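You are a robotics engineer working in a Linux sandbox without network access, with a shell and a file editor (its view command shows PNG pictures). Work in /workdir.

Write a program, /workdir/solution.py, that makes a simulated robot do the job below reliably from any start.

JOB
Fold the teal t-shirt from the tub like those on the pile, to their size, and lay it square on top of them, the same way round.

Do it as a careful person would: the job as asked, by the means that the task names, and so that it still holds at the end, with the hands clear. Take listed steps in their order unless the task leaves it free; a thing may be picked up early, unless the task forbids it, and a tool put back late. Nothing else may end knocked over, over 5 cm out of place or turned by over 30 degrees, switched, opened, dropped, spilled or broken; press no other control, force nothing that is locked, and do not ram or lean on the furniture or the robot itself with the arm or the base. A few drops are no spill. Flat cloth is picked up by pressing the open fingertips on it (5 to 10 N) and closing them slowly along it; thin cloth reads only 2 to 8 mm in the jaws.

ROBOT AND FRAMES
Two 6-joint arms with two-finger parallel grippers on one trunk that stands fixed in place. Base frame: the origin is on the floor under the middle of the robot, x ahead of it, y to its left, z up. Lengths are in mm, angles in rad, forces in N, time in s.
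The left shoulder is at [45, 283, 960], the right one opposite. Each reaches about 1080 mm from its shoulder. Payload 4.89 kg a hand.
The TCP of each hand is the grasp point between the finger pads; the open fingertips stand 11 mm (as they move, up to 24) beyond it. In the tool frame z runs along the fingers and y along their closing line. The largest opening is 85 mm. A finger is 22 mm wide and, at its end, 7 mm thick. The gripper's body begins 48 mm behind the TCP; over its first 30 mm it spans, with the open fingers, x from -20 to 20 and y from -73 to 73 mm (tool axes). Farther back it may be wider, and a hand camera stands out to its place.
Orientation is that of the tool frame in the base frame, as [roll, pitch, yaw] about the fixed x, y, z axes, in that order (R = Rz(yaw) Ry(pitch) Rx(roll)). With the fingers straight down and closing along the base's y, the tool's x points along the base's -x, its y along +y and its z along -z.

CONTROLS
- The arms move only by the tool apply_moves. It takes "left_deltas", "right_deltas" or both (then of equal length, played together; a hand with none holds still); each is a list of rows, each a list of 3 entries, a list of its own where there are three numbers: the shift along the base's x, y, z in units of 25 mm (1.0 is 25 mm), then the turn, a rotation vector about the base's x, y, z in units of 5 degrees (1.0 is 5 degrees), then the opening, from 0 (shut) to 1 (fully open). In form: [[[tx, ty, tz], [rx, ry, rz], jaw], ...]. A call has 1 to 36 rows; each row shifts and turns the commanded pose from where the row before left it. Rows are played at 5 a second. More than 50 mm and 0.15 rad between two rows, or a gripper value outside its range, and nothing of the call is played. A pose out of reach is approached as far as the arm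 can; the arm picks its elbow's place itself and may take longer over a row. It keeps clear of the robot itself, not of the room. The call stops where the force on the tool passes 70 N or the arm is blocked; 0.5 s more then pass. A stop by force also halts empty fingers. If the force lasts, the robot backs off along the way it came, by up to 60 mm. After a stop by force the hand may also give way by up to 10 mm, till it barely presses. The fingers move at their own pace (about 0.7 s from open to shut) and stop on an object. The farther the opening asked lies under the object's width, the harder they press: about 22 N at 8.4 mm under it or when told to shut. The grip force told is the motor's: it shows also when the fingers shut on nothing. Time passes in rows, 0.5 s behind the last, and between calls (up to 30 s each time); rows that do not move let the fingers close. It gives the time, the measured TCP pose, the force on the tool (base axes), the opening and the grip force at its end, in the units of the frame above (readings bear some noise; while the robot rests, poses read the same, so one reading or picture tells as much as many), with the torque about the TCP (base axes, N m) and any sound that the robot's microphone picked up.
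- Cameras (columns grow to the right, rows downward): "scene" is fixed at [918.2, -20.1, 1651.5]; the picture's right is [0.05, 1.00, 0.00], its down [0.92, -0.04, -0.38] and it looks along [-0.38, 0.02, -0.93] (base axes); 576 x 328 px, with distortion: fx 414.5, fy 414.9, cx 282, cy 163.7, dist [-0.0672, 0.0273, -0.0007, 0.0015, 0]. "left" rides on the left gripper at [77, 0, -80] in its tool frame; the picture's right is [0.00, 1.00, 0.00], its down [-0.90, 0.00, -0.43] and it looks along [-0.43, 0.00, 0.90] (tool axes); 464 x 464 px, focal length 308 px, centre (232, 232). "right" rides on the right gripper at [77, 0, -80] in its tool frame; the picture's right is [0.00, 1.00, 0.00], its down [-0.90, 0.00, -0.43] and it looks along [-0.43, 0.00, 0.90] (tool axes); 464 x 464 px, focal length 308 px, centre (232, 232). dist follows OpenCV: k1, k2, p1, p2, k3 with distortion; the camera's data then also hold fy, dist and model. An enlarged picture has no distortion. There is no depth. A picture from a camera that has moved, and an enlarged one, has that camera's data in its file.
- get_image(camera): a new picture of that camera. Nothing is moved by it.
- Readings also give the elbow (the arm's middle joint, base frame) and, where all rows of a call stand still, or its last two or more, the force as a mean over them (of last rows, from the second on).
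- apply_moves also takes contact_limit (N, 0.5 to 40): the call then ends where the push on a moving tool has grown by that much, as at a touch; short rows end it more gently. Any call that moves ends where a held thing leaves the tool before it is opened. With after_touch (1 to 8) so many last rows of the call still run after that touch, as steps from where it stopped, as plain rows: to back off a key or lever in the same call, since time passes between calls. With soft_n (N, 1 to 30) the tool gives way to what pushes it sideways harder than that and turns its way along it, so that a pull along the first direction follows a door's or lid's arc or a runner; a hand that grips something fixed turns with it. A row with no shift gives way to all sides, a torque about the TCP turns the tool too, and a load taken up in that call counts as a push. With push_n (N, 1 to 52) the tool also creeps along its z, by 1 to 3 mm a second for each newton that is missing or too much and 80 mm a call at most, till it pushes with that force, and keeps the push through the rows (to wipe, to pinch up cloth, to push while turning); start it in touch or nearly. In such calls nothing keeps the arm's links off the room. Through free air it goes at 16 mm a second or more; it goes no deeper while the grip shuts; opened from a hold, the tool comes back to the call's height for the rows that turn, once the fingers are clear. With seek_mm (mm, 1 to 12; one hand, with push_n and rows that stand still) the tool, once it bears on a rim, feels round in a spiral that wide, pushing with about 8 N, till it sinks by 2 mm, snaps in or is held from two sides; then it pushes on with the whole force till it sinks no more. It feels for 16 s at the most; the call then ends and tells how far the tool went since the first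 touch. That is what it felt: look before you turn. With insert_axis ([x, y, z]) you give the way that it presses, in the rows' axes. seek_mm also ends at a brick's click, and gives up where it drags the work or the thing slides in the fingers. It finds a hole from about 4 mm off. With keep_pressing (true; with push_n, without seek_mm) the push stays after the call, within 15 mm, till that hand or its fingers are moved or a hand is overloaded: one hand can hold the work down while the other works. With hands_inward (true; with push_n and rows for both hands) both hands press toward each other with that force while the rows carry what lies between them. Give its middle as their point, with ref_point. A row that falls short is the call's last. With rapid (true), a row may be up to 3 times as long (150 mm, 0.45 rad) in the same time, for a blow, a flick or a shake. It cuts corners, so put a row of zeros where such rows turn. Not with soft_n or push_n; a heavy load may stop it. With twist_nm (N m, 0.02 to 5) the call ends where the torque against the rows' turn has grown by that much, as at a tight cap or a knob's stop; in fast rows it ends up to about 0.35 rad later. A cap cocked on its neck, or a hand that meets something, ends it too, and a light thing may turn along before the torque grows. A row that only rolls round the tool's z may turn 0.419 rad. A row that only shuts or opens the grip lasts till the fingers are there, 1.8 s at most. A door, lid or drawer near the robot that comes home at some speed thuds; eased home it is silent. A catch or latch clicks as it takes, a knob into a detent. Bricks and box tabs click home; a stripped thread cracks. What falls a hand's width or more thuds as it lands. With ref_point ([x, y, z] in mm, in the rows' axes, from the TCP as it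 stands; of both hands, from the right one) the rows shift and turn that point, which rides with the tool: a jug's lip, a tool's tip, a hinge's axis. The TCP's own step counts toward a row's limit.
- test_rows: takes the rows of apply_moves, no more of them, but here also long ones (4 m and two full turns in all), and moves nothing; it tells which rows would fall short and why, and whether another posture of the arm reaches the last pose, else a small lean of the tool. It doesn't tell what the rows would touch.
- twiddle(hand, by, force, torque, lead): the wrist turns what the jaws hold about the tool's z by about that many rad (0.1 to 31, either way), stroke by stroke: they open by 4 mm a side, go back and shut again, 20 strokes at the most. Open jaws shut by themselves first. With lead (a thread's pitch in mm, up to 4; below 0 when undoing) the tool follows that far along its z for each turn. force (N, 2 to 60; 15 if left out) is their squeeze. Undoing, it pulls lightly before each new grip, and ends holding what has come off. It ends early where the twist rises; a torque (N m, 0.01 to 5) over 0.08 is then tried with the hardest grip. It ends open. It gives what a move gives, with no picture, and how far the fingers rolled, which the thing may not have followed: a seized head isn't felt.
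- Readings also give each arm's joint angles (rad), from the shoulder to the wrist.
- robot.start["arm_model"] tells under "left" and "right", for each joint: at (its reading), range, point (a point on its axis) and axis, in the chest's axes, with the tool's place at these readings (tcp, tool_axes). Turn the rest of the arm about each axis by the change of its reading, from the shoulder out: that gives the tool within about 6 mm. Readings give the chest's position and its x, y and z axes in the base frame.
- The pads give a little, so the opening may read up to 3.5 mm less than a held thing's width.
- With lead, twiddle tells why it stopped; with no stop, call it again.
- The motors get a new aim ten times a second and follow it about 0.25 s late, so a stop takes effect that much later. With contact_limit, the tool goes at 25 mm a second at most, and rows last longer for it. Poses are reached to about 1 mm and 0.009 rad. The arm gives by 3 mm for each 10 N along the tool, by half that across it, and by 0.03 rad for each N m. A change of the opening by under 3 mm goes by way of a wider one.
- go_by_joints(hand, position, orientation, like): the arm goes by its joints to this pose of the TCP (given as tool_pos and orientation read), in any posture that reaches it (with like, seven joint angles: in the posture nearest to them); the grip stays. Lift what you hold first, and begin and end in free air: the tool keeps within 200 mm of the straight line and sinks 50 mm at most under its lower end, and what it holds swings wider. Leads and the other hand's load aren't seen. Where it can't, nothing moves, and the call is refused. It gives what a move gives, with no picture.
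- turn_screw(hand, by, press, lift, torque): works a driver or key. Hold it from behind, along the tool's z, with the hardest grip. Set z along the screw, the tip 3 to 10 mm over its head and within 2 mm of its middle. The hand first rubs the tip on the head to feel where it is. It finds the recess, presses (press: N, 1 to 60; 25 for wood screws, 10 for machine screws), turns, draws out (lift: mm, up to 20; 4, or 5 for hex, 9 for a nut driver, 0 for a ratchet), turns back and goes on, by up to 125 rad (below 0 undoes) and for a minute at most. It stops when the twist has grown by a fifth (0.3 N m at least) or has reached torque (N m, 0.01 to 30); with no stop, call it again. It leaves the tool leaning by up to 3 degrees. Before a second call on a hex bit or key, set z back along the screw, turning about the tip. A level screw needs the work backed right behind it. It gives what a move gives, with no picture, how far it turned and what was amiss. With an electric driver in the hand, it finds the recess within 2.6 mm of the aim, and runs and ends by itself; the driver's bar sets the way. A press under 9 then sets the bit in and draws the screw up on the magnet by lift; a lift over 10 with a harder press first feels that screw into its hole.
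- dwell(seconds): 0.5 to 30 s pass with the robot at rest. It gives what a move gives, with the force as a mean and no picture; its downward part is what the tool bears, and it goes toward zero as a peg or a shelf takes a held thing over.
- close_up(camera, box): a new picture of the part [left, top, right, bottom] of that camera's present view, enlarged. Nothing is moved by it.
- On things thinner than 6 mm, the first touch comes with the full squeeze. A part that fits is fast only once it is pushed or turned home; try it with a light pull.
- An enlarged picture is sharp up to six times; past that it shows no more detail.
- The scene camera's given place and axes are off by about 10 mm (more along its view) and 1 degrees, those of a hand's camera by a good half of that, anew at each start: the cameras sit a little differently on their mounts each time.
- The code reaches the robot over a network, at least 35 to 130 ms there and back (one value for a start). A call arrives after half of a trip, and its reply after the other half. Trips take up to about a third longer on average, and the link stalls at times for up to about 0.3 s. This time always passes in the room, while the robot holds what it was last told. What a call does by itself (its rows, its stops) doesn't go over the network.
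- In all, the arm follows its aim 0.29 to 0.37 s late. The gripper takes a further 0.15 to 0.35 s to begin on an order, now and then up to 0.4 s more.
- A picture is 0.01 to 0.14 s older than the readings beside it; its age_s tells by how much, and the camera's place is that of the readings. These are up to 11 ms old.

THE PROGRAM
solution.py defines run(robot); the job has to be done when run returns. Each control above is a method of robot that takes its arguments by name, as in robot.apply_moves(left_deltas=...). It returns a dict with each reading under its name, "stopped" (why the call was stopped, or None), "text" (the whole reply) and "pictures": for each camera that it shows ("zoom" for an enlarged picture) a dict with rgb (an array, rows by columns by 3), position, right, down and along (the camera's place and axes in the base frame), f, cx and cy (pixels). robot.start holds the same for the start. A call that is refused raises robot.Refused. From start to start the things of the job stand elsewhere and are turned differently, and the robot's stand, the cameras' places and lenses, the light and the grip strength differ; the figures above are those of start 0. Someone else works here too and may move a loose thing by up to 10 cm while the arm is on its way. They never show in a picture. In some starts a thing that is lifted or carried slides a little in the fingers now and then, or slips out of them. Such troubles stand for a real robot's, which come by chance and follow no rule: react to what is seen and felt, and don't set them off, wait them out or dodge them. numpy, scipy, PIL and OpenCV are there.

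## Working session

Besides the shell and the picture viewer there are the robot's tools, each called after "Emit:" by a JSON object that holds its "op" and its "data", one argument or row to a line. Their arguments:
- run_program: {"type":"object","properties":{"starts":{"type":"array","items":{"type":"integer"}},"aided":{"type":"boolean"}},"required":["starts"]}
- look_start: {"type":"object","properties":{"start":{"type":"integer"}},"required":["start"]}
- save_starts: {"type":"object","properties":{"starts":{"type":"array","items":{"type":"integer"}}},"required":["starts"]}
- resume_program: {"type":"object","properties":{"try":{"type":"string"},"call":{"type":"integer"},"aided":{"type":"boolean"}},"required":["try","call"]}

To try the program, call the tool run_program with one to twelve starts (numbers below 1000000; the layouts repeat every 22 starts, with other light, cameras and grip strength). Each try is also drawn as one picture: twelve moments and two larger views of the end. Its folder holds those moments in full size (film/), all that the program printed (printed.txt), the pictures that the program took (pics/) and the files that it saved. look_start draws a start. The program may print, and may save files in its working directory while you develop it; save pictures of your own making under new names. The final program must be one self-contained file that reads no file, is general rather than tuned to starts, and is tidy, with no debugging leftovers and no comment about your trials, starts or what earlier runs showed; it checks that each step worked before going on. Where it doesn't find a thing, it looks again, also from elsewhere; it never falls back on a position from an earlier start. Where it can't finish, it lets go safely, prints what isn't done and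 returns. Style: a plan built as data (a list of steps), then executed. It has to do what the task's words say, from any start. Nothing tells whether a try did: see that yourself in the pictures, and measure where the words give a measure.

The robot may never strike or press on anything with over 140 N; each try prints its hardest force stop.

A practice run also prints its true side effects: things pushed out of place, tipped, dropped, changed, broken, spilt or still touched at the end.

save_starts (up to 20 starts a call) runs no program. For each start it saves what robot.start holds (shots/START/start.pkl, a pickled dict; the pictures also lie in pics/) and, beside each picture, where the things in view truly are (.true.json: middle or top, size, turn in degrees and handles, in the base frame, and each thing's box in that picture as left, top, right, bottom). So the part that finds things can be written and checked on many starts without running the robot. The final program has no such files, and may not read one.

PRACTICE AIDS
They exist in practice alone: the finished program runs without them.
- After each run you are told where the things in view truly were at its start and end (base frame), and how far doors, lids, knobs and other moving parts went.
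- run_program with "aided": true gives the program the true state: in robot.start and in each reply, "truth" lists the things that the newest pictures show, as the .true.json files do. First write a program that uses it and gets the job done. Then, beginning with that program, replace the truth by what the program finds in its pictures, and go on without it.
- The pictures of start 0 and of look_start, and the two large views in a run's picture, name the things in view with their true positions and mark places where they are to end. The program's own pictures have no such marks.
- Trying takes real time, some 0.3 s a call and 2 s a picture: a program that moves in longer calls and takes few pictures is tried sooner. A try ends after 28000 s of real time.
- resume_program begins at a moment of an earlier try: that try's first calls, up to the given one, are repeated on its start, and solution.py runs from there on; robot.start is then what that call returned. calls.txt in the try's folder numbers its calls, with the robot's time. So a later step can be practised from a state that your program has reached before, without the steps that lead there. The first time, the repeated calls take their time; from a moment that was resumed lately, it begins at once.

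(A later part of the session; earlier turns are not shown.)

```bash
cd /workdir; cat src/a_arms.py src/b_sight.py
```

```text
"""Unfold a crumpled t-shirt, fold it like those on the pile and lay it on top of them."""
from contextlib import suppress
from itertools import product

import cv2
import numpy as np
from scipy import ndimage
from scipy.optimize import least_squares
from scipy.spatial.transform import Rotation

LEFT, RIGHT = HANDS = "left", "right"
SIDE = {LEFT: 1, RIGHT: -1}
UP = np.array([0.0, 0.0, 1.0])


class Trouble(Exception):
    """A step did not work."""


class Unseen(Trouble):
    """A picture does not show what was looked for."""


def unit(v):
    v = np.asarray(v, float)
    return v / np.linalg.norm(v)


def heading(degrees):
    return np.stack([np.cos(np.radians(degrees)), np.sin(np.radians(degrees))], axis=-1)


def bearing(v):
    return np.degrees(np.arctan2(np.asarray(v)[..., 1], np.asarray(v)[..., 0]))


def left_of(v):
    return np.array([-v[1], v[0]])


def nearest_turn(angle, to, period=360.0):
    return to + (angle - to + period / 2) % period - period / 2


def dot(a, b):
    return (a * b).sum(axis=-1)


class Box:
    """A rectangle on the table: its middle, the unit vector along it, its length and its width."""

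    def __init__(self, middle, way, length=0.0, width=0.0):
        self.middle, self.way, self.length, self.width = np.array(middle, float), unit(way), length, width

    def point(self, along, across=0.0):
        return self.middle + along * self.way + across * left_of(self.way)

    def local(self, points):
        return (np.asarray(points) - self.middle) @ np.stack([self.way, left_of(self.way)], axis=1)

    def distance(self, points):
        return np.linalg.norm((abs(self.local(points)) - (self.length / 2, self.width / 2)).clip(0), axis=-1)


# ---------------------------------------------------------------- arms
# A pose is [x, y, z, yaw, lean_x, lean_y]: the place of the shut fingertips, which point down,
# are turned by yaw and then lean by so many degrees toward x and y. They close across the yaw's
# heading, and the hand's camera sits behind it.

ARM_FOOT = {LEFT: np.array([60.0, 420.0, 960.0]), RIGHT: np.array([60.0, -420.0, 960.0])}
UPPER_ARM, FOREARM, WRIST_STEP, ARM_SIDESTEP, TOOL_LENGTH = 425.0, 392.0, 100.0, 134.0, 266.0
SHUT_TIPS = 24.0            # how far the shut fingertips stand beyond the TCP
LINK_BALLS = [(65, 2), (62, 6), (60, 2), (48, 7), (45, 2), (45, 2)]     # radius and number, link by link
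HAND_BALLS = np.array([[0, 0, -224, 42], [0, 0, -184, 42], [0, 0, -144, 42],
                       [0, 45, -86, 28], [0, -45, -86, 28], [77, 0, -112, 28]], float)
RADII = np.r_[np.repeat(*zip(*LINK_BALLS)), HAND_BALLS[:, 3]]
BRISK, CARRY, GENTLE = 95.0, 45.0, 25.0     # mm a row
STILL = [[0, 0, 0], [0, 0, 0]]


def pose(xy, z, yaw, lean=(0.0, 0.0)):
    return np.array([xy[0], xy[1], z, yaw, lean[0], lean[1]], float)


def raised(p, by):
    return p + np.array([0, 0, by, 0, 0, 0])


def tool_turn(p):
    lean = Rotation.from_rotvec(p[..., [5, 4, 3]] * (1, -1, 0), degrees=True)
    return lean * Rotation.from_rotvec(p[..., 3:4] * UP, degrees=True) * Rotation.from_euler("y", np.pi)


def outward(hand, xy):
    return unit(np.asarray(xy[:2]) - ARM_FOOT[hand][:2])


def wrist_yaw(hand, xy, yaw, period=360.0):
    """Of the equal yaws, the one nearest the middle of the wrist's range."""
    return nearest_turn(yaw, bearing(outward(hand, xy)) + 12 * SIDE[hand], period)


class Posture:
    """How an arm stands for each of many poses: its stretch, its wrist's twist and balls that fill it."""

    def __init__(self, hand, poses):
        poses = np.atleast_2d(poses)
        axes = tool_turn(poses).as_matrix()
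        fingers, foot = axes[..., 2], ARM_FOOT[hand]
        self.wrist = poses[:, :3] - TOOL_LENGTH * fingers
        reach = self.wrist - foot
        radius = np.hypot(reach[:, 0], reach[:, 1]).clip(ARM_SIDESTEP)
        swing = bearing(reach) + SIDE[hand] * np.degrees(np.arcsin(ARM_SIDESTEP / radius))
        ahead = np.c_[heading(swing), 0 * swing]
        inward = SIDE[hand] * np.cross(ahead, UP)
        pitch = np.arctan2(dot(fingers, ahead), -fingers[:, 2])[:, None]
        step = np.cos(pitch) * ahead + np.sin(pitch) * UP
        out, up = dot(reach - WRIST_STEP * step, ahead).clip(1), (reach - WRIST_STEP * step)[:, 2]
        span = np.hypot(out, up)
        self.stretch = span / (UPPER_ARM + FOREARM)
        twist = np.degrees(np.arctan2(-dot(axes[..., 1], step), -dot(axes[..., 0], step)))
        self.twist = nearest_turn(twist, poses[:, 3] - swing)
        rise = (np.arctan2(up, out) + np.arccos(
            ((span ** 2 + UPPER_ARM ** 2 - FOREARM ** 2) / (2 * span * UPPER_ARM)).clip(-1, 1)))[:, None]
        shoulder = foot + ARM_SIDESTEP * inward
        elbow = shoulder + UPPER_ARM * (np.cos(rise) * ahead + np.sin(rise) * UP)
        knuckle = self.wrist - WRIST_STEP * step
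        joints = [foot, shoulder, elbow, elbow - ARM_SIDESTEP * inward, knuckle - ARM_SIDESTEP * inward, knuckle, self.wrist]
        balls = [a + (b - a) * (k + 1) / n for a, b, (_, n) in zip(joints, joints[1:], LINK_BALLS) for k in range(n)]
        self.balls = np.stack(balls + [poses[:, :3] + axes @ ball[:3] for ball in HAND_BALLS], axis=1)


def in_reach(hand, p):
    return 0.22 < Posture(hand, p).stretch[0] < 0.965


def eased(n):
    """Speeds for n rows that start softly and end more softly still."""
    return np.minimum(np.arange(1, n + 1) / 2, np.arange(n, 0, -1) ** 1.5 / 5).clip(0, 1)


class Arms:
    """Moves the hands along paths of poses, clear of each other and of the room."""

    def __init__(self, robot):
        self.robot = robot
        self.now = robot.start
        self.jaw = {h: min(1.0, self.now[h + "_width"] / 85.0) for h in HANDS}
        self.floor, self.wall, self.blocks = 0.0, 1e4, {}

    def at(self, hand):
        turn = Rotation.from_euler("xyz", self.now[hand + "_orientation"])
        fingers = turn.apply(UP)
        tips = self.now[hand + "_tool_pos"] + SHUT_TIPS * fingers
        lean = fingers[:2] / max(1e-9, np.hypot(*fingers[:2])) * np.degrees(np.arccos(min(1, -fingers[2])))
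        p = pose(tips, tips[2], 0, lean)
        p[3] = -(tool_turn(p).inv() * turn).as_rotvec(degrees=True)[2]
        twist = Posture(hand, p).twist[0]
        p[3] += nearest_turn(twist, 0) - twist
        return p

    def width(self, hand):
        return self.now[hand + "_width"]

    def strain(self, pairs):
        """How badly each pair of poses breaks the arms' limits or comes too near to anything."""
        flat = pairs.reshape(-1, 2, 6)
        left, right = postures = [Posture(hand, flat[:, k]) for k, hand in enumerate(HANDS)]
        a, b = left.balls.astype(np.float32), right.balls.astype(np.float32)
        apart = np.sqrt((dot(a, a)[:, :, None] + dot(b, b)[:, None] - 2 * a @ b.transpose(0, 2, 1)).clip(0))
        faults = [(50 - (apart - (RADII[:, None] + RADII).astype(np.float32)).min(axis=(1, 2))) / 5]
        for k, arm in enumerate(postures):
            balls, radii = arm.balls[:, -10:], RADII[-10:]
            free = np.minimum(balls[..., 2] - self.floor, self.wall - 25 - balls[..., 0])
            for box, top in self.blocks.values():
                free = np.minimum(free, np.hypot(box.distance(balls[..., :2]), (balls[..., 2] - top).clip(0)) - 5)
            faults += [(arm.stretch - 0.96) / 0.005, (0.25 - arm.stretch) / 0.01, (180 - arm.wrist[:, 0]) / 8,
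                       (abs(arm.twist) - 162) / 2, (np.hypot(*flat[:, k, 4:].T) - 60) / 2, (14 - (free - radii).min(axis=1)) / 2]
        return (np.clip(faults, 0, None) ** 2).sum(axis=0).reshape(pairs.shape[:-2])

    def settle(self, wishes, moving, pinching=False):
        """Turns and leans the moving hands as little as frees them of strain. wishes holds options
        of stations of pose pairs; gives the best option. A pinch keeps both fingertips level."""
        chance = np.random.default_rng(0)
        best, moving = wishes.copy(), np.array([h in moving for h in HANDS])
        for spread in np.geomspace(24, 1.5, 16):
            nudges = chance.normal(size=(40, 1, 1, 2, 3)) * moving[:, None] * (chance.random((40, 1, 1, 2, 1)) < 0.7)
            nudges[0] = 0
            trials = best + np.concatenate([0 * nudges, spread * nudges], axis=-1)
            if pinching:
                first = trials[:, :, 0]
                level = heading(first[..., 3])
                first[..., moving, 4:] = (level * dot(first[..., 4:], level)[..., None])[..., moving, :]
            change = trials - wishes
            others = np.pad(best - wishes, [(0, 0), (1, 1), (0, 0), (0, 0)], "edge")
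            strain = self.strain(trials)
            cost = strain + (change ** 2 + (change - others[:, :-2]) ** 2 + (change - others[:, 2:]) ** 2).sum(axis=(-1, -2)) / 400
            pick = cost.argmin(axis=0)[None]
            best = np.take_along_axis(trials, pick[..., None, None], axis=0)[0]
        option = cost.min(axis=0).sum(axis=1).argmin()
        return best[option], np.take_along_axis(strain, pick, axis=0)[0, option].max()

    def paired(self, paths):
        """The hands' paths side by side; a hand whose path has ended, or that has none, waits."""
        count = max(len(path) for path in paths.values())
        return np.stack([(list(paths.get(h, [])) + [paths.get(h, [self.at(h)])[-1]] * count)[:count] for h in HANDS], axis=1)

    def plan(self, routes):
        """The handiest of several routes that begin with a pinch, with either side of each hand ahead."""
        options = []
        for route in routes:
            for halves in product((-90, 90), repeat=len(route)):
                turned = {}
                for (hand, path), half in zip(route.items(), halves):
                    path = np.array(path)
                    yaw = (path[:, 3].min() + path[:, 3].max()) / 2
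                    path[:, 3] += wrist_yaw(hand, path[:, :2].mean(axis=0), yaw - half, 180) + half - yaw
                    turned[hand] = path
                options.append(self.paired(turned))
        best, strain = self.settle(np.array(options), routes[0], pinching=True)
        if strain > 30:
            raise Trouble("the hands cannot get at the cloth")
        return {h: list(best[:, HANDS.index(h)]) for h in routes[0]}

    def play(self, rows, per_call=36, **options):
        for first in range(0, len(next(iter(rows.values()))), per_call):
            part = {h: r[first:first + per_call] for h, r in rows.items()}
            self.now = self.robot.apply_moves(**{h + "_deltas": r for h, r in part.items()}, **options)
            self.jaw.update({h: r[-1][2] for h, r in part.items()})
            if self.now["stopped"]:
                break
        return self.now["stopped"]

    def move(self, paths, pace=CARRY, jaw=None, release=None, exact=False, **options):
        """Takes each hand through its poses, all in step, easing in and out. jaw sets openings on
        the way. release opens hands that far before they start, and keeps it for the first leg."""
        release = release or {}
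        jaw = {**self.jaw, **release, **(jaw or {})}
        corners = self.paired({h: [self.at(h), *path] for h, path in paths.items()})
        per_row = np.array([pace] * 3 + [7.5 * max(1.0, pace / CARRY)] * 3)

        def durations(way):
            return np.linalg.norm((np.diff(way, axis=0) / per_row).reshape(-1, 4, 3), axis=2).max(axis=1) + 1e-3

        pieces = (durations(corners) * pace // 120).astype(int) + 1
        way = np.concatenate([corners[:1]] + [np.linspace(a, b, n + 1)[1:] for a, b, n in zip(corners, corners[1:], pieces)])
        if not exact and self.strain(way[1:]).max() > 1:
            way[1:] = self.settle(way[None, 1:], paths)[0]
        marks = np.r_[0, np.cumsum(durations(way))]
        n = int(marks[-1]) + 2
        while eased(n).sum() < marks[-1]:
            n += 1
        times = np.r_[0, np.cumsum(eased(n))] / eased(n).sum() * marks[-1]
        rows = {}
        for hand in paths:
            steps = np.stack([np.interp(times, marks, column) for column in way[:, HANDS.index(hand)].T], axis=1)
            turns = tool_turn(steps)
            shifts = np.diff(steps[:, :3] - SHUT_TIPS * turns.apply(UP), axis=0) / 25
            rolls = (turns[1:] * turns[:-1].inv()).as_rotvec(degrees=True) / 5
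            early = float(release.get(hand, jaw[hand]))
            openings = np.where((times[:-1] < marks[pieces[0]]) & (len(pieces) > 1), early, float(jaw[hand]))
            rows[hand] = [STILL + [early]] * bool(release) + [
                list(row) for row in zip(shifts.tolist(), rolls.tolist(), openings.tolist())]
        if pace > CARRY:
            options["rapid"] = True
        return self.play(rows, int(170 // pace) if "contact_limit" in options else 36, **options)

    def set_jaws(self, jaw):
        return self.play({h: [STILL + [float(j)]] * 2 for h, j in jaw.items()})

    def rest(self):
        self.now = self.robot.dwell(seconds=0.5)


# ---------------------------------------------------------------- pictures

CAMERA_IN_TOOL = np.array([77.0, 0.0, -80.0 - SHUT_TIPS])
CLEAR_RAY = np.array([-0.2, 0.0, 0.98])     # the middle of what the fingers leave free, in tool axes


def look_pose(hand, xy, z, height, yaw):
    """A pose from which the hand's camera, so high over z, has xy in the clear part of its view."""
    for lean in range(-8, 50, 2):
        p = pose(xy, z, wrist_yaw(hand, xy, yaw), heading(yaw) * min(lean, 0) + outward(hand, xy) * max(lean, 0))
        turn = tool_turn(p)
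        ray = turn.apply(CLEAR_RAY)
        p[:3] += ray * height / ray[2] - turn.apply(CAMERA_IN_TOOL)
        if in_reach(hand, p):
            break
    return p


class View:
    """A hand camera's picture. mount is the camera's small turn (degrees) and shift on its bracket."""

    def __init__(self, picture, mount):
        self.rgb = np.ascontiguousarray(picture["rgb"])
        self.f, self.middle = picture["f"], np.array([picture["cx"], picture["cy"]]) - 0.5
        self.told_axes = np.stack([picture["right"], picture["down"], picture["along"]], axis=1)
        self.told_place = np.array(picture["position"], float)
        self.mount = mount
        rows, columns = np.indices(self.rgb.shape[:2]) / len(self.rgb)
        self.clear = ((rows < 0.58) | (abs(columns - 0.5) < 0.22)) & (rows < 0.95)
        self.features = None

    def placed(self, mount):
        return (self.told_place + self.told_axes @ mount[3:],
                self.told_axes @ Rotation.from_rotvec(mount[:3], degrees=True).as_matrix())

    def pixels(self, points):
        place, axes = self.placed(self.mount)
        local = (points - place) @ axes
        return (self.f * local[..., :2] / np.maximum(local[..., 2:], 1e-3) + self.middle).clip(-1e4, 1e4)

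    def find_features(self):
        if self.features is None:
            sift = cv2.SIFT_create(1500, contrastThreshold=0.008)
            spots, looks = sift.detectAndCompute(cv2.cvtColor(self.rgb, cv2.COLOR_RGB2GRAY), self.clear.astype(np.uint8))
            pixels = np.array([s.pt for s in spots]).reshape(-1, 2) - 0.25
            self.features = np.c_[(pixels - self.middle) / self.f, np.ones(len(pixels))], looks
        return self.features


def calibrate(views, mount):
    """Fits one camera's mount so that the views' rays meet, and gives the points where they do."""
    pairs = []
    for i, one in enumerate(views):
        for j, other in enumerate(views[:i]):
            (rays_a, looks_a), (rays_b, looks_b) = one.find_features(), other.find_features()
            if len(rays_a) > 1 and len(rays_b) > 1 and (one.mount is mount or other.mount is mount):
                pairs += [(i, j, *rays_a[best.queryIdx], *rays_b[best.trainIdx])
                          for best, second in cv2.BFMatcher().knnMatch(looks_a, looks_b, k=2)
                          if best.distance < 0.8 * second.distance]
    if len(pairs) < 60:
        raise Trouble("the pictures show too little in common")

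    def meet(trial, pairs):
        places, axes = map(np.array, zip(*[v.placed(trial if v.mount is mount else v.mount) for v in views]))
        i, j = pairs[:, :2].astype(int).T
        a, b = np.einsum("nij,nj->ni", axes[i], pairs[:, 2:5]), np.einsum("nij,nj->ni", axes[j], pairs[:, 5:])
        normal, base = np.cross(a, b), places[j] - places[i]
        size = (normal ** 2).sum(axis=1) + 1e-12
        along = (np.cross(base, b) * normal).sum(axis=1) / size
        return (base * normal).sum(axis=1) / np.sqrt(size), places[i] + a * along[:, None]

    pairs = np.array(pairs)
    miss, points = meet(np.zeros(6), pairs)
    pairs = pairs[(abs(miss) < 25) & (points[:, 2] > 400) & (points[:, 2] < 1000)]
    likely = np.array([0.6, 0.6, 0.6, 5, 5, 5])
    mount[:] = least_squares(lambda m: np.r_[meet(m, pairs)[0], m / likely], np.zeros(6), loss="cauchy", f_scale=1.5).x
    miss, points = meet(mount, pairs)
    return points[abs(miss) < 1.5]


def tint(rgb):
    """Red and blue against green, as logarithms: the same in light and shade."""
    level = np.log(np.asarray(rgb, np.float32) + 3)
    return level[..., [0, 2]] - level[..., [1]]


class Chart:
    """A level plane seen from straight above, in cells of so many mm."""

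    def __init__(self, low, high, z, cell):
        self.low, self.cell, self.z = np.array(low, float), cell, z
        self.xy = self.low + cell * np.stack(np.indices(np.ceil((np.array(high) - self.low) / cell).astype(int)), axis=-1)

    def draw(self, view):
        """The view's colours on the plane, and which cells it sees."""
        pixels = view.pixels(np.dstack([self.xy, np.full(self.xy.shape[:2], self.z)])).astype(np.float32)
        rgb = cv2.remap(cv2.GaussianBlur(view.rgb, (0, 0), 0.6), pixels, None, cv2.INTER_LINEAR)
        return rgb, cv2.remap(view.clear.astype(np.uint8), pixels, None, cv2.INTER_NEAREST) > 0

    def outline(self, mask):
        rings = cv2.findContours(mask.astype(np.uint8), cv2.RETR_EXTERNAL, cv2.CHAIN_APPROX_NONE)[0]
        return self.low + self.cell * max(rings, key=len)[:, 0, ::-1]

    def area(self, mask):
        return mask.sum() * self.cell ** 2

    def value(self, grid, points):
        cells = (np.asarray(points, float) - self.low) / self.cell
        return ndimage.map_coordinates(grid.astype(np.float32), np.moveaxis(np.atleast_2d(cells), -1, 0), order=1)


def disc(radius):
    return cv2.getStructuringElement(cv2.MORPH_ELLIPSE, (2 * radius + 1, 2 * radius + 1))


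def opened(mask, radius):
    return cv2.morphologyEx(mask.astype(np.uint8), cv2.MORPH_OPEN, disc(radius)) > 0


def closed(mask, radius):
    return cv2.morphologyEx(mask.astype(np.uint8), cv2.MORPH_CLOSE, disc(radius)) > 0


def largest(mask):
    labels, count = ndimage.label(mask)
    if not count:
        return mask
    return ndimage.binary_fill_holes(labels == 1 + np.argmax(np.bincount(labels.ravel())[1:]))


def hull_of(mask):
    hull = np.zeros(mask.shape, np.uint8)
    if mask.any():
        cv2.fillConvexPoly(hull, cv2.convexHull(np.argwhere(mask)[:, ::-1].astype(np.int32)), 1)
    return hull > 0
```

```bash
cd /workdir; cat src/c_table.py src/d_cloth.py src/f_plan.py src/dev.py
```

```text
TUB_HEIGHT = 70.0


def is_teal(rgb):
    red, blue = np.moveaxis(tint(rgb), -1, 0)
    return (red < -0.3) & (blue > -0.35) & (blue < 0.2)


def is_red(rgb):
    red, blue = np.moveaxis(tint(rgb), -1, 0)
    return (red > 0.6) & (blue > -0.45)


def warmth(rgb):
    return -np.diff(tint(rgb), axis=-1)[..., 0]


def box_round(outline, way):
    """The rectangle that fits an outline's four sides, with its length about along way."""
    turn = nearest_turn(cv2.minAreaRect(outline.astype(np.float32))[2], bearing(way), 90)
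    box = Box(outline.mean(axis=0), heading(turn))
    for _ in range(3):
        local = box.local(outline)
        low, high = np.percentile(local, [3, 97], axis=0)
        local -= (low + high) / 2
        half, places, slopes, weights = (high - low) / 2, np.zeros((2, 2)), [], []
        for axis in (0, 1):
            for k, sign in enumerate((-1, 1)):
                side = local[(sign * local[:, axis] > half[axis] / 2) & (abs(local[:, 1 - axis]) < 0.8 * half[1 - axis])]
                if len(side) < 5:
                    raise Unseen("an outline has no four sides")
                run, rise = side[:, 1 - axis], side[:, axis]
                fit = np.polyfit(run, rise, 1)
                places[axis, k] = np.median(rise)
                slopes.append(fit[0] * (1 if axis else -1))
                weights.append(np.ptp(run) ** 3 / (np.var(rise - np.polyval(fit, run)) + 4))
        turn += np.degrees(np.arctan(np.average(slopes, weights=weights)))
        box = Box(box.point(*((low + high) / 2 + places.mean(axis=1))), heading(turn), *(places[:, 1] - places[:, 0]))
    return box


class Table:
    """The table as the first views show it: its height and edges, and about where things are on it."""

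    def __init__(self, views, points):
        heights = np.arange(400.0, 1000.0)
        self.z = heights[np.exp(-((points[:, 2:] - heights) / 4) ** 2).sum(axis=0).argmax()]
        self.chart = chart = Chart((100, -600), (1300, 1600), self.z, 5)
        drawn = [chart.draw(v) for v in views]
        seen = np.sum([sees for _, sees in drawn], axis=0)
        colours = np.concatenate([rgb[sees] for rgb, sees in drawn])
        warm = warmth(colours[~is_red(colours)])
        self.wood = np.median(warm[warm > (np.percentile(warm, 10) + np.percentile(warm, 90)) / 2])

        def share(test):
            return np.sum([test(rgb) & sees for rgb, sees in drawn], axis=0) / np.maximum(seen, 1)

        self.bare = share(self.is_wood) > 0.49
        top = largest(opened(self.bare | (share(is_red) > 0.5), 4))
        if chart.area(top) < 3e5:
            raise Unseen("the table was not found")
        x, y = np.where(top[..., None], chart.xy, np.nan).transpose(2, 0, 1)
        columns, rows = top.sum(axis=0) > 40, top.sum(axis=1) > 40
        self.low = np.array([np.median(np.nanmin(x[:, columns], axis=0)), np.percentile(np.nanmin(y[rows], axis=1), 30)])
        self.high = np.array([np.percentile(np.nanmax(x[:, columns], axis=0), 70), np.median(np.nanmax(y[rows], axis=1))])
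        on = self.holds(chart.xy, 5)
        teal, red = on & (share(is_teal) > 0.5), on & (share(is_red) > 0.5)
        pale = on & (share(self.is_pale) > 0.5)
        blobs = {"shirt": largest(opened(teal, 1)), "pile": largest(opened(red, 1)), "tub": largest(opened(pale, 9))}
        for name, blob in blobs.items():
            if chart.area(blob) < 8000:
                raise Unseen(f"the {name} was not found")
        self.places = {name: chart.xy[blob].mean(axis=0) for name, blob in blobs.items()}
        movable = cv2.dilate((blobs["shirt"] | blobs["tub"]).astype(np.uint8), disc(14)) > 0
        self.taken = opened(on & (seen > 0) & ~self.bare & ~movable, 2)

    def is_wood(self, rgb):
        return (warmth(rgb) > self.wood - 0.26) & ~is_red(rgb)

    def is_pale(self, rgb):
        return (warmth(rgb) <= self.wood - 0.26) & (warmth(rgb) > self.wood - 0.72) & ~is_teal(rgb)

    def holds(self, xy, margin=0.0):
        return ((xy > self.low + margin) & (xy < self.high - margin)).all(axis=-1)


def find_tub(table, view, near, way):
    """The tub's rim, from a view above it, with its length as nearly along way as may be."""
    chart = Chart(near - 320, near + 320, table.z + TUB_HEIGHT, 2)
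    rgb, sees = chart.draw(view)
    eye = view.placed(view.mount)[0]
    behind = eye[:2] + (chart.xy - eye[:2]) * (eye[2] - table.z) / (eye[2] - chart.z)
    rim = largest(opened(table.is_pale(rgb) & sees & table.holds(behind, 10), 10))
    if chart.area(rim) < 20000:
        raise Unseen("the tub was not found")
    tub = box_round(chart.outline(rim), way)
    if tub.width > tub.length:
        tub = Box(tub.middle, heading(nearest_turn(bearing(tub.way) + 90, bearing(way), 180)), tub.width, tub.length)
    return tub


def teal_near(view, xy, z, reach):
    rgb, sees = Chart(xy - reach, xy + reach, z, 5).draw(view)
    return (is_teal(rgb) & sees).sum() > 3


def find_pile(view, near, z):
    """The pile's top at its height: a box that runs toward the collar."""
    chart = Chart(near - 300, near + 300, z, 1.5)
    rgb, sees = chart.draw(view)
    top = hull_of(largest(closed(opened(closed(is_red(rgb), 3) & sees, 1), 16)))
    printed = chart.xy[ndimage.binary_erosion(top, iterations=6) & (tint(rgb)[..., 0] < 0.4)]
    if chart.area(top) < 20000 or len(printed) < 50:
        raise Unseen("the pile was not found")
    return box_round(chart.outline(top), chart.xy[top].mean(axis=0) - printed.mean(axis=0))


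BODY_WIDTH, BODY_LENGTH = 345.0, 468.0      # a flat t-shirt, at the hem and from the hem to the collar
WAIST, CHEST = (40, 200), (200, 410)        # stretches of its sides, from the hem


class Cloth:
    """The teal shirt as one view shows it."""

    def __init__(self, view, near, z):
        self.chart = chart = Chart(near - 480, near + 480, z, 2)
        rgb, sees = chart.draw(view)
        teal = opened(is_teal(rgb) & sees, 1)
        self.mask = largest(closed(teal, 4))
        self.area = chart.area(self.mask)
        if self.area < 6000:
            raise Unseen("the shirt was not found")
        self.outline = chart.outline(self.mask)
        self.points = chart.xy[::2, ::2][self.mask[::2, ::2]]
        self.middle = self.points.mean(axis=0)
        white = rgb[..., [0, 2]].min(axis=-1) > 0.95 * np.median(rgb[teal & self.mask, 1])
        self.printed = chart.xy[white & ~teal & closed(self.mask, 22)]
        self.red = is_red(rgb) & sees

    def tip(self, end, depth=30.0):
        """Where to pinch the tip of the cloth at a point of its outline, and the yaw to do it with."""
        distance = np.linalg.norm(self.points - end, axis=1)
        return self.points[distance < depth].mean(axis=0), bearing(self.points[distance < 2 * depth].mean(axis=0) - end)

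    def bulk(self, end):
        """How much cloth lies round a point of the outline: little at a sharp tip."""
        return (np.linalg.norm(self.points - end, axis=1) < 60).sum()

    def end_toward(self, way):
        return self.outline[np.argmax(self.outline @ way)]

    def end_of(self, line, inset):
        """The point of a line that lies so far inside the outline, where the line leaves the cloth."""
        along, across = line.local(self.points).T
        on = along[abs(across) < 7]
        if len(on) < 20:
            raise Trouble("the shirt does not lie as expected")
        return line.point(on.max() + 2 - inset)

    def pile_under(self, top, pile):
        """Where a pile of known size lies under this cloth, whose box is top, by what shows of it."""
        whole = box_round(self.chart.outline(largest(closed(self.mask | self.red, 2))), top.way)
        spare = np.array([whole.length - pile.length, whole.width - pile.width]).clip(0) / 2
        return Box(whole.point(*(spare * (top.local(whole.middle) / 2).clip(-1, 1))), whole.way, pile.length, pile.width)


def line_through(points, way):
    """The line that fits points, running about along way, and how far they stray from it."""
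    if len(points) < 10:
        raise Trouble("an edge of the shirt was not found")
    dx, dy, x, y = cv2.fitLine(points.astype(np.float32), cv2.DIST_HUBER, 3, 0.01, 0.01).ravel()
    line = Box((x, y), np.array([dx, dy]) * np.sign(way @ (dx, dy)))
    return line, np.percentile(abs(line.local(points)[:, 1]), 92)


def lower_body(cloth, way):
    """How well the cloth's end behind way fills a hem's width, and the frame of that end."""
    along, across = Box(cloth.middle, way).local(cloth.points).T
    hem = np.percentile(along, 0.7) - 2
    lower = along < hem + 190
    right, left = np.percentile(across[lower], [0.7, 99.3]) + [-2, 2]
    misfit = max(0, abs((left - right) / BODY_WIDTH - 0.96) - 0.07)
    frame = Box(Box(cloth.middle, way).point(hem, (left + right) / 2), way, along.max() + 2 - hem, left - right)
    return lower.sum() * 16 / (190 * (left - right)) - misfit, frame


class Body:
    """The shirt, found by its square lower end. frame starts at the hem and runs to the collar;
    a side is 1 for the frame's left and -1 for its right."""

    def __init__(self, cloth, ways=heading(np.arange(0, 360, 3))):
        self.fill, self.frame = max((lower_body(cloth, way) for way in ways), key=lambda found: found[0])
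        self.cloth = cloth
        self.along, self.across = self.frame.local(cloth.outline).T

    def corner(self, side):
        return self.cloth.outline[np.argmax(np.where(self.along < 130, side * self.across - self.along, -np.inf))]

    def cuff(self, side):
        upper = self.along > self.frame.length / 2
        return self.cloth.outline[np.argmax(np.where(upper, side * self.across + 0.3 * self.along, -np.inf))]

    def sleeve(self, side):
        """How far a cuff stands out beyond the body."""
        return side * self.frame.local(self.cuff(side))[1] - self.frame.width / 2

    def edge(self, side, stretch=WAIST):
        picked = (self.along > stretch[0]) & (self.along < stretch[1]) & (side * self.across > 0)
        return line_through(self.cloth.outline[picked], self.frame.way)

    def bluntness(self, side):
        """How far a corner of the hem falls short of a square one."""
        return np.linalg.norm(self.corner(side) - self.frame.point(0, side * self.frame.width / 2))

    def is_square(self):
        """Whether the lower body lies open, with straight sides and both of its corners."""
        return (self.fill > 0.96 and self.frame.length > 290 and self.frame.width > 300
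                and all(self.bluntness(side) < 48 and self.edge(side)[1] < 7 for side in (1, -1)))

    def is_known(self):
        """Whether the outline is near enough to a shirt's to tell its corners and cuffs."""
        return self.is_square() or (self.fill > 0.9 and self.frame.length > 290 and self.frame.width > 280
                                    and all(self.bluntness(side) < 60 and self.sleeve(side) > 0 for side in (1, -1)))

    def shoulder(self, side):
        """How far from the hem a shoulder lies."""
        return self.along[abs(self.across - side * 100) < 6].max()

    def is_flat(self, tuck):
        """Whether all of the shirt lies open, with no corner or shoulder tucked in by more than so much."""
        sleeves = sorted(self.sleeve(side) for side in (1, -1))
        return (self.is_square() and self.frame.length > 430 and self.cloth.area > 140000 and sleeves[0] > 15 and sleeves[1] > 60
                and max(self.bluntness(1), self.bluntness(-1), 1.3 * abs(self.shoulder(1) - self.shoulder(-1))) < tuck)

    def face_up(self):
        """Whether the print is up. A yoke that has fallen over the body shows the other face."""
        shown = len(self.cloth.printed)
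        if self.is_square() and self.frame.length < 350 and shown < 12:
            return True
        return shown > 700

    def centre_line(self):
        """The line from the middle of the hem, between the sides and, as far as they allow, toward the collar."""
        hem = (self.corner(1) + self.corner(-1)) / 2
        sides = bearing(sum(self.edge(side, (40, 240))[0].way for side in (1, -1)))
        collar = self.across[self.along > self.frame.length - 24]
        toward = bearing(self.frame.point(self.frame.length, (collar.min() + collar.max()) / 2) - hem)
        return Box(hem, heading(sides + 0.4 * np.clip(nearest_turn(toward - sides, 0), -4, 4)))


# ---------------------------------------------------------------- the plan
# A step: what it does, how, and the step to go back to when it has not worked.

PLAN = [
    ("look over the table", Job.survey, Job.survey),
    ("feel the table", Job.feel_table, Job.survey),
    ("slide the tub aside", Job.park_tub, Job.park_tub),
    ("make room for the shirt", Job.make_room, Job.make_room),
    ("shake the shirt out", Job.shake_out, Job.make_room),
    ("lay the shirt flat", Job.lay_flat, Job.make_room),
    ("fold the far side in", Job.fold_far_side, Job.make_room),
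    ("fold the near side in", Job.fold_near_side, Job.make_room),
    ("fold the shirt in half", Job.fold_in_half, Job.make_room),
    ("bring the pile within reach", Job.fetch_pile, Job.fetch_pile),
    ("lay the shirt on the pile", Job.stack, Job.make_room),
    ("slide the pile back with the shirt on it", Job.return_pile, Job.return_pile),
    ("have the shirt square on the pile", Job.check_stack, Job.make_room),
]
CLEARING_UP = [
    ("put the pile back", Job.return_pile, Job.return_pile),
    ("put the tub back", Job.return_tub, Job.return_tub),
    ("take the hands clear", Job.stand_back, Job.stand_back),
]
LAST_NEW_START = 1000.0     # s


def carry_out(job, steps, retries):
    """Runs the steps in order and gives the names of those that are not done."""
    actions, index = [action for _, action, _ in steps], 0
    while index < len(steps):
        name, action, fallback = steps[index]
        try:
            action(job)
            index += 1
        except Exception as trouble:
            print(f"Could not {name}: {trouble}")
            job.recover()
            if not retries or (fallback is Job.make_room and job.arms.now["t"] > LAST_NEW_START):
                break
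            retries, index = retries - 1, actions.index(fallback)
    return [name for name, _, _ in steps[index:]]


def run(robot):
    job = Job(robot)
    undone = carry_out(job, PLAN, 10)
    for step in CLEARING_UP:
        undone += carry_out(job, [step], 2)
    print("Not done: " + "; ".join(undone) if undone else "The shirt lies folded on the pile.")

# ---------------------------------------------------------------- development only
import time, pickle, traceback
T0=time.time()
def log(*a):
    with open('log.txt','a') as f: f.write(' '.join(map(str,a))+'\n')
class Spy:
    def __init__(s,robot):
        s.r=robot; s.start=robot.start; s.Refused=robot.Refused; s.n=0; s.truth=robot.start.get('truth')
    def shirt(s):
        for t in s.truth or []:
            if 'teal' in t['name']: return t
    def tub(s):
        for t in s.truth or []:
            if 'tub' in t['name']: return t
    def pile(s): return [(t['name'][7:10],t['centre'],t.get('yaw'),t.get('size')) for t in s.truth or [] if 'folded' in t['name']]
    def sb(s):
        t=s.shirt()
        return '' if t is None else str((np.array(t['own_corners']+[t['neck']],int).tolist(),int(t['top_z']),t['lies_open'])).replace(' ','')
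    def apply_moves(s,**kw):
        r=s.r.apply_moves(**kw); s.n+=1; s.truth=r.get('truth') or s.truth
        hs=[h for h in('left','right') if h+'_deltas' in kw]
        extra=[l[:150] for l in r['text'].split('\n')[1:] if ': [' not in l and '_width' not in l and 'grasp_f' not in l and not l.startswith('t: ')]
        log(f"#{s.n} t={r['t']} real={time.time()-T0:.0f} n={len(kw[hs[0]+'_deltas'])}",*[k for k in kw if 'deltas' not in k and k!='rapid'],*[f"{h[0]}={np.round(r[h+'_tool_pos']).astype(int).tolist()} F={np.round(r[h+'_force']).astype(int).tolist()} w={r[h+'_width']}".replace(', ',',') for h in hs],(r['stopped'] or '')[:60],*extra,s.sb())
        return r
    def get_image(s,camera):
        r=s.r.get_image(camera=camera); s.n+=1; s.truth=r.get('truth') or s.truth; log(f'#{s.n} pic {camera}'); return r
    def dwell(s,seconds):
        r=s.r.dwell(seconds=seconds); s.n+=1; log(f'#{s.n} dwell',r['left_width'],r['right_width']); return r
    def close_up(s,camera,box):
        r=s.r.close_up(camera=camera,box=box); s.n+=1; s.truth=r.get('truth') or s.truth; log(f'#{s.n} zoom {camera}'); return r
POS={0: [589.8, 225.3, 1105.8], 1: [602.6, 201.7, 1040.3], 2: [536.4, 163.0, 1105.2], 3: [628.3, 174.5, 1070.3], 4: [594.2, 372.1, 1064.0], 5: [494.7, 430.7, 1089.5], 6: [622.2, 210.0, 1104.7], 7: [577.0, 420.2, 1087.1], 8: [570.7, 548.6, 1089.4], 9: [570.9, 311.9, 1012.9], 10: [639.9, 365.2, 1043.6], 11: [557.5, 318.2, 1062.0], 12: [488.9, 488.7, 1046.4], 13: [584.3, 327.6, 1095.8], 14: [506.2, 332.2, 1028.2], 15: [509.2, 234.2, 1095.6], 16: [652.2, 300.2, 1031.6], 17: [542.2, 142.6, 1069.4], 18: [511.4, 230.0, 1107.8], 19: [557.8, 54.7, 1069.7], 20: [532.6, 174.7, 1103.3], 21: [526.3, 323.5, 1019.4], 22: [673.8, 333.4, 1078.9], 23: [611.2, 199.0, 1024.4], 24: [536.3, 163.6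, 1070.3], 26: [612.2, 362.6, 1046.4], 28: [625.0, 304.4, 1078.1], 29: [583.9, 459.0, 1036.9], 31: [522.9, 307.5, 1063.2], 32: [544.6, 349.8, 1026.2], 33: [540.3, 323.9, 1088.5], 36: [604.2, 300.6, 1087.8], 37: [527.8, 188.2, 1082.1], 38: [627.5, 256.4, 1105.7], 39: [535.1, 167.2, 1045.7], 40: [640.2, 218.7, 1082.2], 41: [557.7, 56.2, 1054.2], 42: [550.3, 106.0, 1022.3], 43: [665.4, 267.6, 1081.3], 44: [567.6, 198.6, 1091.1], 45: [693.9, 326.0, 1051.8], 47: [546.4, 125.7, 1079.7], 49: [592.6, 435.8, 1065.7], 52: [612.6, 488.8, 1094.7]}
def which(robot): return ([k for k in POS if np.linalg.norm(np.array(POS[k])-robot.start['left_tool_pos'])<0.8]+[None])[0]
```

```bash
cd /workdir; sed -n 1,290p src/e_job.py
```

```text
# ---------------------------------------------------------------- routes

def carried(spots, stations):
    """Takes the hands along as one. A station: their middle, their turn so far, their height, their lean."""
    middle = np.mean([p[:2] for p in spots.values()], axis=0)
    return {h: [pose(Box(xy, heading(turn)).point(*(p[:2] - middle)), z, p[3] + turn, lean) for xy, turn, z, lean in stations]
            for h, p in spots.items()}


def joined(*routes):
    return {h: [p for route in routes for p in np.atleast_2d(route[h])] for h in routes[0]}


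def hung_and_laid(spots, z, end, way, depth):
    """Lifts an edge till the cloth hangs so deep, and lays the cloth out along way and toward
    the robot, so that the middle between the hands comes down at end."""
    middle = (spots[LEFT][:2] + spots[RIGHT][:2]) / 2
    turn = nearest_turn(bearing(way) - 90 - bearing(spots[LEFT] - spots[RIGHT]), 0)
    start = end - (depth + 20) * way
    return carried(spots, [(middle, 0, z + 0.7 * depth, (0, 0)), ((middle + start) / 2, turn / 2, z + depth + 35, (0, 0)),
                           (start, turn, z + depth + 25, (0, 0)), (end - (depth / 2 + 25) * way, turn, z + depth / 2 + 10, -15 * way),
                           (end - 35 * way, turn, z + 40, -28 * way), (end, turn, z + 17, -30 * way)])


def turned_over(spot, way, radius, z, drop, lean=28):
    """Takes held cloth along way over a crease that lies radius ahead."""
    return [pose(spot[:2] + way * radius * share, z + max(drop, radius * height), spot[3], way * lean * tilt)
            for share, height, tilt in ((0.4, 0.62, 0.35), (1, 0.82, 0), (1.55, 0.62, -0.55), (2, 0, -1))]


def steered(box, goal):
    """The places of a box that is pushed by one side to a goal, in bends no tighter than it can follow."""
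    shares, chord = np.linspace(0, 1, 9), goal.middle - box.middle
    ahead = bearing(box.way) + 90 * np.sign(box.local(goal.middle)[1])
    turn = nearest_turn(bearing(goal.way) - bearing(box.way), 0)
    most = max(0, np.degrees(np.linalg.norm(chord) / 200) - abs(turn)) / 6
    turns = shares * turn + 6 * shares * (1 - shares) * np.clip(nearest_turn(bearing(chord) - ahead - turn / 2, 0), -most, most)
    places = np.cumsum([(0, 0), *heading(ahead + (turns[1:] + turns[:-1]) / 2)], axis=0) * np.linalg.norm(chord) / 8
    places += shares[:, None] * (chord - places[-1])
    return [Box(box.middle + place, heading(bearing(box.way) + turn), box.length, box.width) for place, turn in zip(places, turns)]


def misfit(box, goal):
    """How far a box lies from a goal, and by how many degrees it is turned."""
    return np.array([np.linalg.norm(box.middle - goal.middle), abs(nearest_turn(bearing(box.way) - bearing(goal.way), 0))])


def nearest_pose(path, now):
    return np.argmin([np.linalg.norm((p - now)[:2]) for p in path])


# ---------------------------------------------------------------- the job

SURVEY = [((620, 0), -90), ((620, 650), -90), ((560, 400), 0), ((620, 300), 90), ((620, 1000), 90)]
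SURVEY_LEVEL, SURVEY_HEIGHT = 750.0, 650.0
SEARCH = np.array([(270, 250), (520, 250), (270, 620), (520, 620), (270, 980)])     # from the table's near right corner
WORK_BEARING = -5.0         # the shirt is laid along this line, which both arms can follow
NEAR, FAR = 1, -1           # the sides of a shirt whose collar points left
OPEN_TIPS = 13.0            # how far the open fingertips stand behind the shut ones
CUFF_TAKE_UP = 29.0         # how far the pinch and the bend of a fold draw its crease inward
HEM_TAKE_UP = {NEAR: -2.0, FAR: 8.0}        # less is allowed at the hem, so that it ends narrower and stays hidden
FOLD_INSET = 22.0           # the folded shirt is taken so far from its fold
IN_PLACE = (32.0, 15.0)     # mm and degrees by which a thing that is put back may be off
SQUARE = (20.0, 9.0)        # the same for the shirt on the pile
BY_A_SIDE = {"depth": 455, "shift": -10, "lead": 30}        # manners of spreading the shirt
BY_THE_TIPS = {"depth": 380}
BY_GUESS = {"depth": 455, "shift": 65}


class Job:
    def __init__(self, robot):
        self.robot, self.arms = robot, Arms(robot)
        self.mounts = {LEFT: np.zeros(6), RIGHT: np.zeros(6)}
        self.z = SURVEY_LEVEL
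        self.standby = {LEFT: pose((450, 420), 1100, 0), RIGHT: pose((430, min(self.arms.at(RIGHT)[1], -330)), 1100, 0)}
        self.holding = set()
        self.tub_home = self.pile_home = None
        self.pile_away = self.stacked = False
        self.surveys, self.leeway = 0, 1.0

    def go(self, paths, pace=CARRY, **options):
        stopped = self.arms.move(paths, pace, **options)
        if stopped and "contact_limit" not in options:
            raise Trouble(stopped)
        for hand in self.holding:
            if self.arms.width(hand) < 0.9:
                raise Trouble(f"the {hand} hand lost the cloth")
        return stopped

    def demand(self, complaint, *faults):
        """Each fault is a share of what is allowed. A little more is allowed after each new start."""
        if max(faults) > self.leeway:
            self.leeway += 0.4
            raise Trouble(complaint)

    # ------------------------------------------------------------ looking

    def look(self, xy, z, height, yaw=None, hand=LEFT):
        """Takes a picture from above a point. The right hand stands aside for the left one."""
        paths = {hand: [look_pose(hand, xy, z, height, bearing(outward(hand, xy)) if yaw is None else yaw)]}
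        if hand == LEFT:
            paths[RIGHT] = [self.standby[RIGHT]]
        self.go(paths, BRISK, jaw={hand: 1.0})
        self.view = View(self.robot.get_image(camera=hand)["pictures"][hand], self.mounts[hand])
        return self.view

    def seek(self, near, find, off_centre):
        """Looks for a thing where it should be and then all over the table. Found far off the
        middle of the view, it is looked at once more from right above."""
        for place in [near, *(self.table.low + SEARCH)]:
            try:
                found = find(place)
                return find(found.middle) if np.linalg.norm(found.middle - place) > off_centre else found
            except Unseen as unseen:
                complaint = str(unseen)
        raise Trouble(complaint)

    def see_shirt(self, near=None, thickness=4.0, height=620.0, yaw=WORK_BEARING):
        z = self.table.z + thickness
        self.cloth = self.seek(self.work.point(-60) if near is None else near,
                               lambda xy: Cloth(self.look(xy, z, height, yaw), xy, z), height / 4)
        self.shirt_place = self.cloth.middle
        return self.cloth

    def survey(self):
        """Finds the table and the things on it, and how the hands' cameras sit on their mounts."""
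        arms, aside = self.arms, 50 * bool(self.surveys) * heading(110 * self.surveys)
        self.surveys += 1
        self.go({RIGHT: [self.standby[RIGHT]], LEFT: [pose(arms.at(LEFT), 1180, 0)]}, BRISK, jaw={LEFT: 1, RIGHT: 1})
        views = [self.look(xy + aside, SURVEY_LEVEL, SURVEY_HEIGHT, yaw) for xy, yaw in SURVEY]
        table = Table(views, calibrate(views, self.mounts[LEFT]))
        self.work = Box((max(table.low[0] + 270, 520, 520 + 0.2 * table.low[1]), table.low[1] + 275), heading(WORK_BEARING))
        self.standby = {LEFT: pose((450, table.low[1] + 600), table.z + 350, 0),
                        RIGHT: pose((430, table.low[1] - 260), table.z + 340, 30)}
        near = table.places["pile"]
        close = [self.look(near, table.z + 40, 400, bearing(outward(LEFT, near)) + turn) for turn in (75, -75)]
        points = calibrate(views + close, self.mounts[LEFT])
        self.table = table = Table(views, points)
        above = points[(np.linalg.norm(points[:, :2] - near, axis=1) < 90) & (points[:, 2] > table.z + 5), 2]
        if len(above) < 8:
            raise Unseen("the pile's height was not found")
        self.pile_z = np.median(above)
        self.pile = find_pile(close[-1], near, self.pile_z)
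        self.tub, self.shirt_place = Box(table.places["tub"], heading(0)), table.places["shirt"]
        arms.floor, arms.wall, arms.blocks["pile"] = table.z, table.high[0], (self.pile, self.pile_z)
        between = (self.shirt_place + self.tub.middle) / 2
        others = [self.look(between, table.z, 450, yaw, RIGHT) for yaw in (100, -10)]
        calibrate(views + others, self.mounts[RIGHT])

    def feel_table(self):
        """Touches a bare spot, since the hands and the cameras differ a little about heights."""
        table = self.table
        bare = table.chart.xy[ndimage.binary_erosion(table.bare, disc(22)) & table.holds(table.chart.xy, 110)]
        xy = bare[np.argmin(np.linalg.norm(bare - self.work.point(0, 200), axis=1))]
        spot = pose(xy, table.z - OPEN_TIPS, bearing(outward(LEFT, xy)))
        self.go({LEFT: [raised(spot, 200), raised(spot, 45)], RIGHT: [self.standby[RIGHT]]}, BRISK, jaw={LEFT: 1.0})
        touched = self.go({LEFT: [raised(spot, -20)]}, GENTLE, exact=True, contact_limit=3)
        felt = self.arms.at(LEFT)[2] + OPEN_TIPS
        self.go({LEFT: [raised(spot, 170)]}, BRISK)
        if not touched or abs(felt - table.z) > 19:
            raise Trouble("the table was not felt where it was seen")
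        self.z = self.arms.floor = felt
        self.pile_top = felt + self.pile_z - table.z + 5

    # ------------------------------------------------------------ the tub

    def see_tub(self):
        """Finds the tub. Its far side may not show against the wall, so a size once seen is kept."""
        z = self.table.z + TUB_HEIGHT
        tub = self.seek(self.tub.middle, lambda xy: find_tub(self.table, self.look(xy, z, 420), xy, self.tub.way), 55)
        whole = self.tub_home or tub
        hidden = np.sign(left_of(tub.way)[0]) * (whole.width - tub.width) / 2
        self.tub = Box(tub.point(0, hidden), tub.way, whole.length, whole.width)
        self.arms.blocks["tub"] = self.tub, self.z + TUB_HEIGHT

    def slide_tub(self, routes):
        """Takes the tub by a long wall and slides it along the handiest route of middles and bearings;
        gives how far it ends from there."""
        arms, tub, options = self.arms, self.tub, []
        for route in routes:
            boxes = [tub] + [Box(middle, heading(turn), tub.length, tub.width) for middle, turn in route]
            turns = np.unwrap([bearing(box.way) for box in boxes], period=360)
            yaw = wrist_yaw(LEFT, route[0][0], (turns[0] + turns[-1]) / 2, 180) - (turns[0] + turns[-1]) / 2
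            for along, across in product((0, -45, 45), (tub.width / 2 - 3, 3 - tub.width / 2)):
                path = [pose(box.point(along, across), self.z + TUB_HEIGHT - 44, yaw + turn) for box, turn in zip(boxes, turns)]
                stretch = Posture(LEFT, path).stretch
                spare = min(0.97 - stretch.max(), stretch.min() - 0.24, 0.02)
                crowded = teal_near(self.view, path[0][:2], self.table.z + 20, 45)
                cost = crowded - spare + abs(along) * 1e-4 + abs(turns[-1] - turns[0]) * 1e-5 + path[-1][0] * 1e-5
                options.append((cost, path, boxes))
        _, path, boxes = min(options, key=lambda option: option[0])
        del arms.blocks["tub"]
        self.go({LEFT: [raised(path[0], 120), raised(path[0], 55)]}, BRISK, jaw={LEFT: 0.55})
        if self.go({LEFT: path[:1]}, GENTLE, exact=True, contact_limit=8) or arms.set_jaws({LEFT: 0}) or arms.width(LEFT) < 1:
            raise Trouble("the tub's wall is not between the fingers")
        self.tub_home = self.tub_home or tub
        arms.move({LEFT: path[1:]}, 40, exact=True)
        self.tub = boxes[nearest_pose(path, arms.at(LEFT))]
        self.go({LEFT: [raised(arms.at(LEFT), 100)]}, release={LEFT: 0.4})
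        self.see_tub()
        return misfit(self.tub, boxes[-1])

    def park_tub(self):
        """Slides the tub to the back of the table, short of the things that lie there."""
        self.see_tub()
        table, tub = self.table, self.tub_home or self.tub
        x = min(table.high[0] - tub.width / 2 - 25, 910 + tub.width / 2)
        beside = table.chart.xy[table.taken & (table.chart.xy[..., 0] > x - tub.width / 2 - 20)][:, 1]
        y = min([table.low[1] + 750, *beside[beside > table.low[1] + 450]]) - tub.length / 2 - 30
        self.tub_bend = np.array([tub.middle[0] + 80, y - 50])
        routes = [[(self.tub_bend, turn / 2), ((x - 60, y), turn), ((x, y), turn)] for turn in (-90, 90)]
        if any(self.slide_tub(routes) > (60, 25)):
            raise Trouble("the tub did not slide along")

    def return_tub(self):
        if self.tub_home is None:
            return
        self.see_tub()
        tub, home = self.tub, self.tub_home
        route = [(home.middle, bearing(home.way))]
        if misfit(tub, home)[0] > 250:
            route[:0] = [(tub.middle - (60, 0), bearing(tub.way)), (self.tub_bend, bearing(tub.way) / 2)]
        if any(self.slide_tub([route]) > IN_PLACE):
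            raise Trouble("the tub is not back in its place")

    # ------------------------------------------------------------ the pile

    def see_pile(self):
        """Finds the pile, and the box of the shirt if that lies on it."""
        if self.stacked:
            cloth = self.see_shirt(self.pile.middle, self.pile_z - self.table.z + 12, 430, None)
            self.top = box_round(cloth.outline, self.pile.way)
            self.pile = cloth.pile_under(self.top, self.pile)
        else:
            self.pile = self.seek(self.pile.middle, lambda xy: find_pile(self.look(xy, self.pile_z, 430), xy, self.pile_z), 55)
        self.arms.blocks["pile"] = self.pile, self.pile_top

    def slide_pile(self, goal):
        """Pushes the pile to a goal with the open fingers, as upright as may be. Their tips stay just
        off the table, so that the lowest shirt cannot wedge under them."""
        arms, pile, options = self.arms, self.pile, []
        by_an_end = np.argmax(abs(pile.local(goal.middle))) == 0
        boxes = steered(*[Box(b.middle, left_of(b.way), b.width, b.length) if by_an_end else b for b in (pile, goal)])
        side = -np.sign(boxes[0].local(goal.middle)[1])
        top, gap = (self.pile_top - 1, 50) if self.stacked else (self.pile_top - 13, 32)
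        leans, turn = np.radians(np.arange(3, -32, -3)), np.mean(np.unwrap([bearing(b.way) for b in boxes], period=360))
        for half in (-90, 90):
            yaw, path, cost = wrist_yaw(LEFT, (pile.middle + goal.middle) / 2, turn + half) - turn, [], 0.0
            for box in boxes:
                arms.blocks["pile"] = box, top
                poses = [pose(box.point(0, side * (box.width / 2 + 8 + 40 * max(0, -np.sin(lean)))),
                              self.z + 2.5 - OPEN_TIPS * np.cos(lean) + 11 * abs(np.sin(lean)),
                              nearest_turn(bearing(box.way), turn) + yaw, -side * np.degrees(lean) * left_of(box.way)) for lean in leans]
                costs = arms.strain(arms.paired({LEFT: poses})) + abs(leans)
                path.append(poses[costs.argmin()])
                cost += costs.min() + abs(Posture(LEFT, path[-1]).twist[0]) / 1000
            options.append((cost, path))
        path = min(options, key=lambda option: option[0])[1]
        first, last = [np.r_[side * by * left_of(box.way), 0, 0, 0, 0] for box, by in ((boxes[0], gap), (boxes[-1], 32))]
        arms.blocks["pile"] = pile, top
        self.go({LEFT: [raised(path[0] + first, 190), raised(path[0] + first, 85)]}, BRISK, jaw={LEFT: 1.0})
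        self.go({LEFT: [path[0] + first]}, GENTLE, exact=True, contact_limit=4)
        if arms.at(LEFT)[2] > path[0][2] + 5:
            raise Trouble("the fingers found no room beside the pile")
        self.pile_away = True
        arms.move({LEFT: path}, GENTLE, exact=True)
        reached = boxes[nearest_pose(path, arms.at(LEFT))]
        self.pile = Box(reached.middle, heading(bearing(reached.way) - 90 * by_an_end), pile.length, pile.width)
        self.go({LEFT: [raised(arms.at(LEFT) + last, 4), raised(arms.at(LEFT) + last, 150)]}, exact=True)
        self.see_pile()

    def fetch_pile(self):
        """Brings the pile to where both hands reach it, beside the folded shirt."""
        self.see_pile()
        pile, outline = self.pile, self.cloth.outline
        self.pile_home = self.pile_home or pile
        x = max(self.table.low[0] + 150, 440)
        for y in np.arange(max(400, outline[:, 1].mean()), pile.middle[1] - 40, 10):
            square = 2 * (bearing(np.array([x, y]) - pile.middle) + 90) - bearing(pile.way)
            station = Box((x, y), heading(np.clip(-12, square - 20, square + 20)), pile.length, pile.width)
            if station.distance(outline).min() > 22:
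                self.slide_pile(station)
                if misfit(self.pile, station)[0] > 60:
                    raise Trouble("the pile did not slide along")
                return

    def return_pile(self):
        if not self.pile_away:
```

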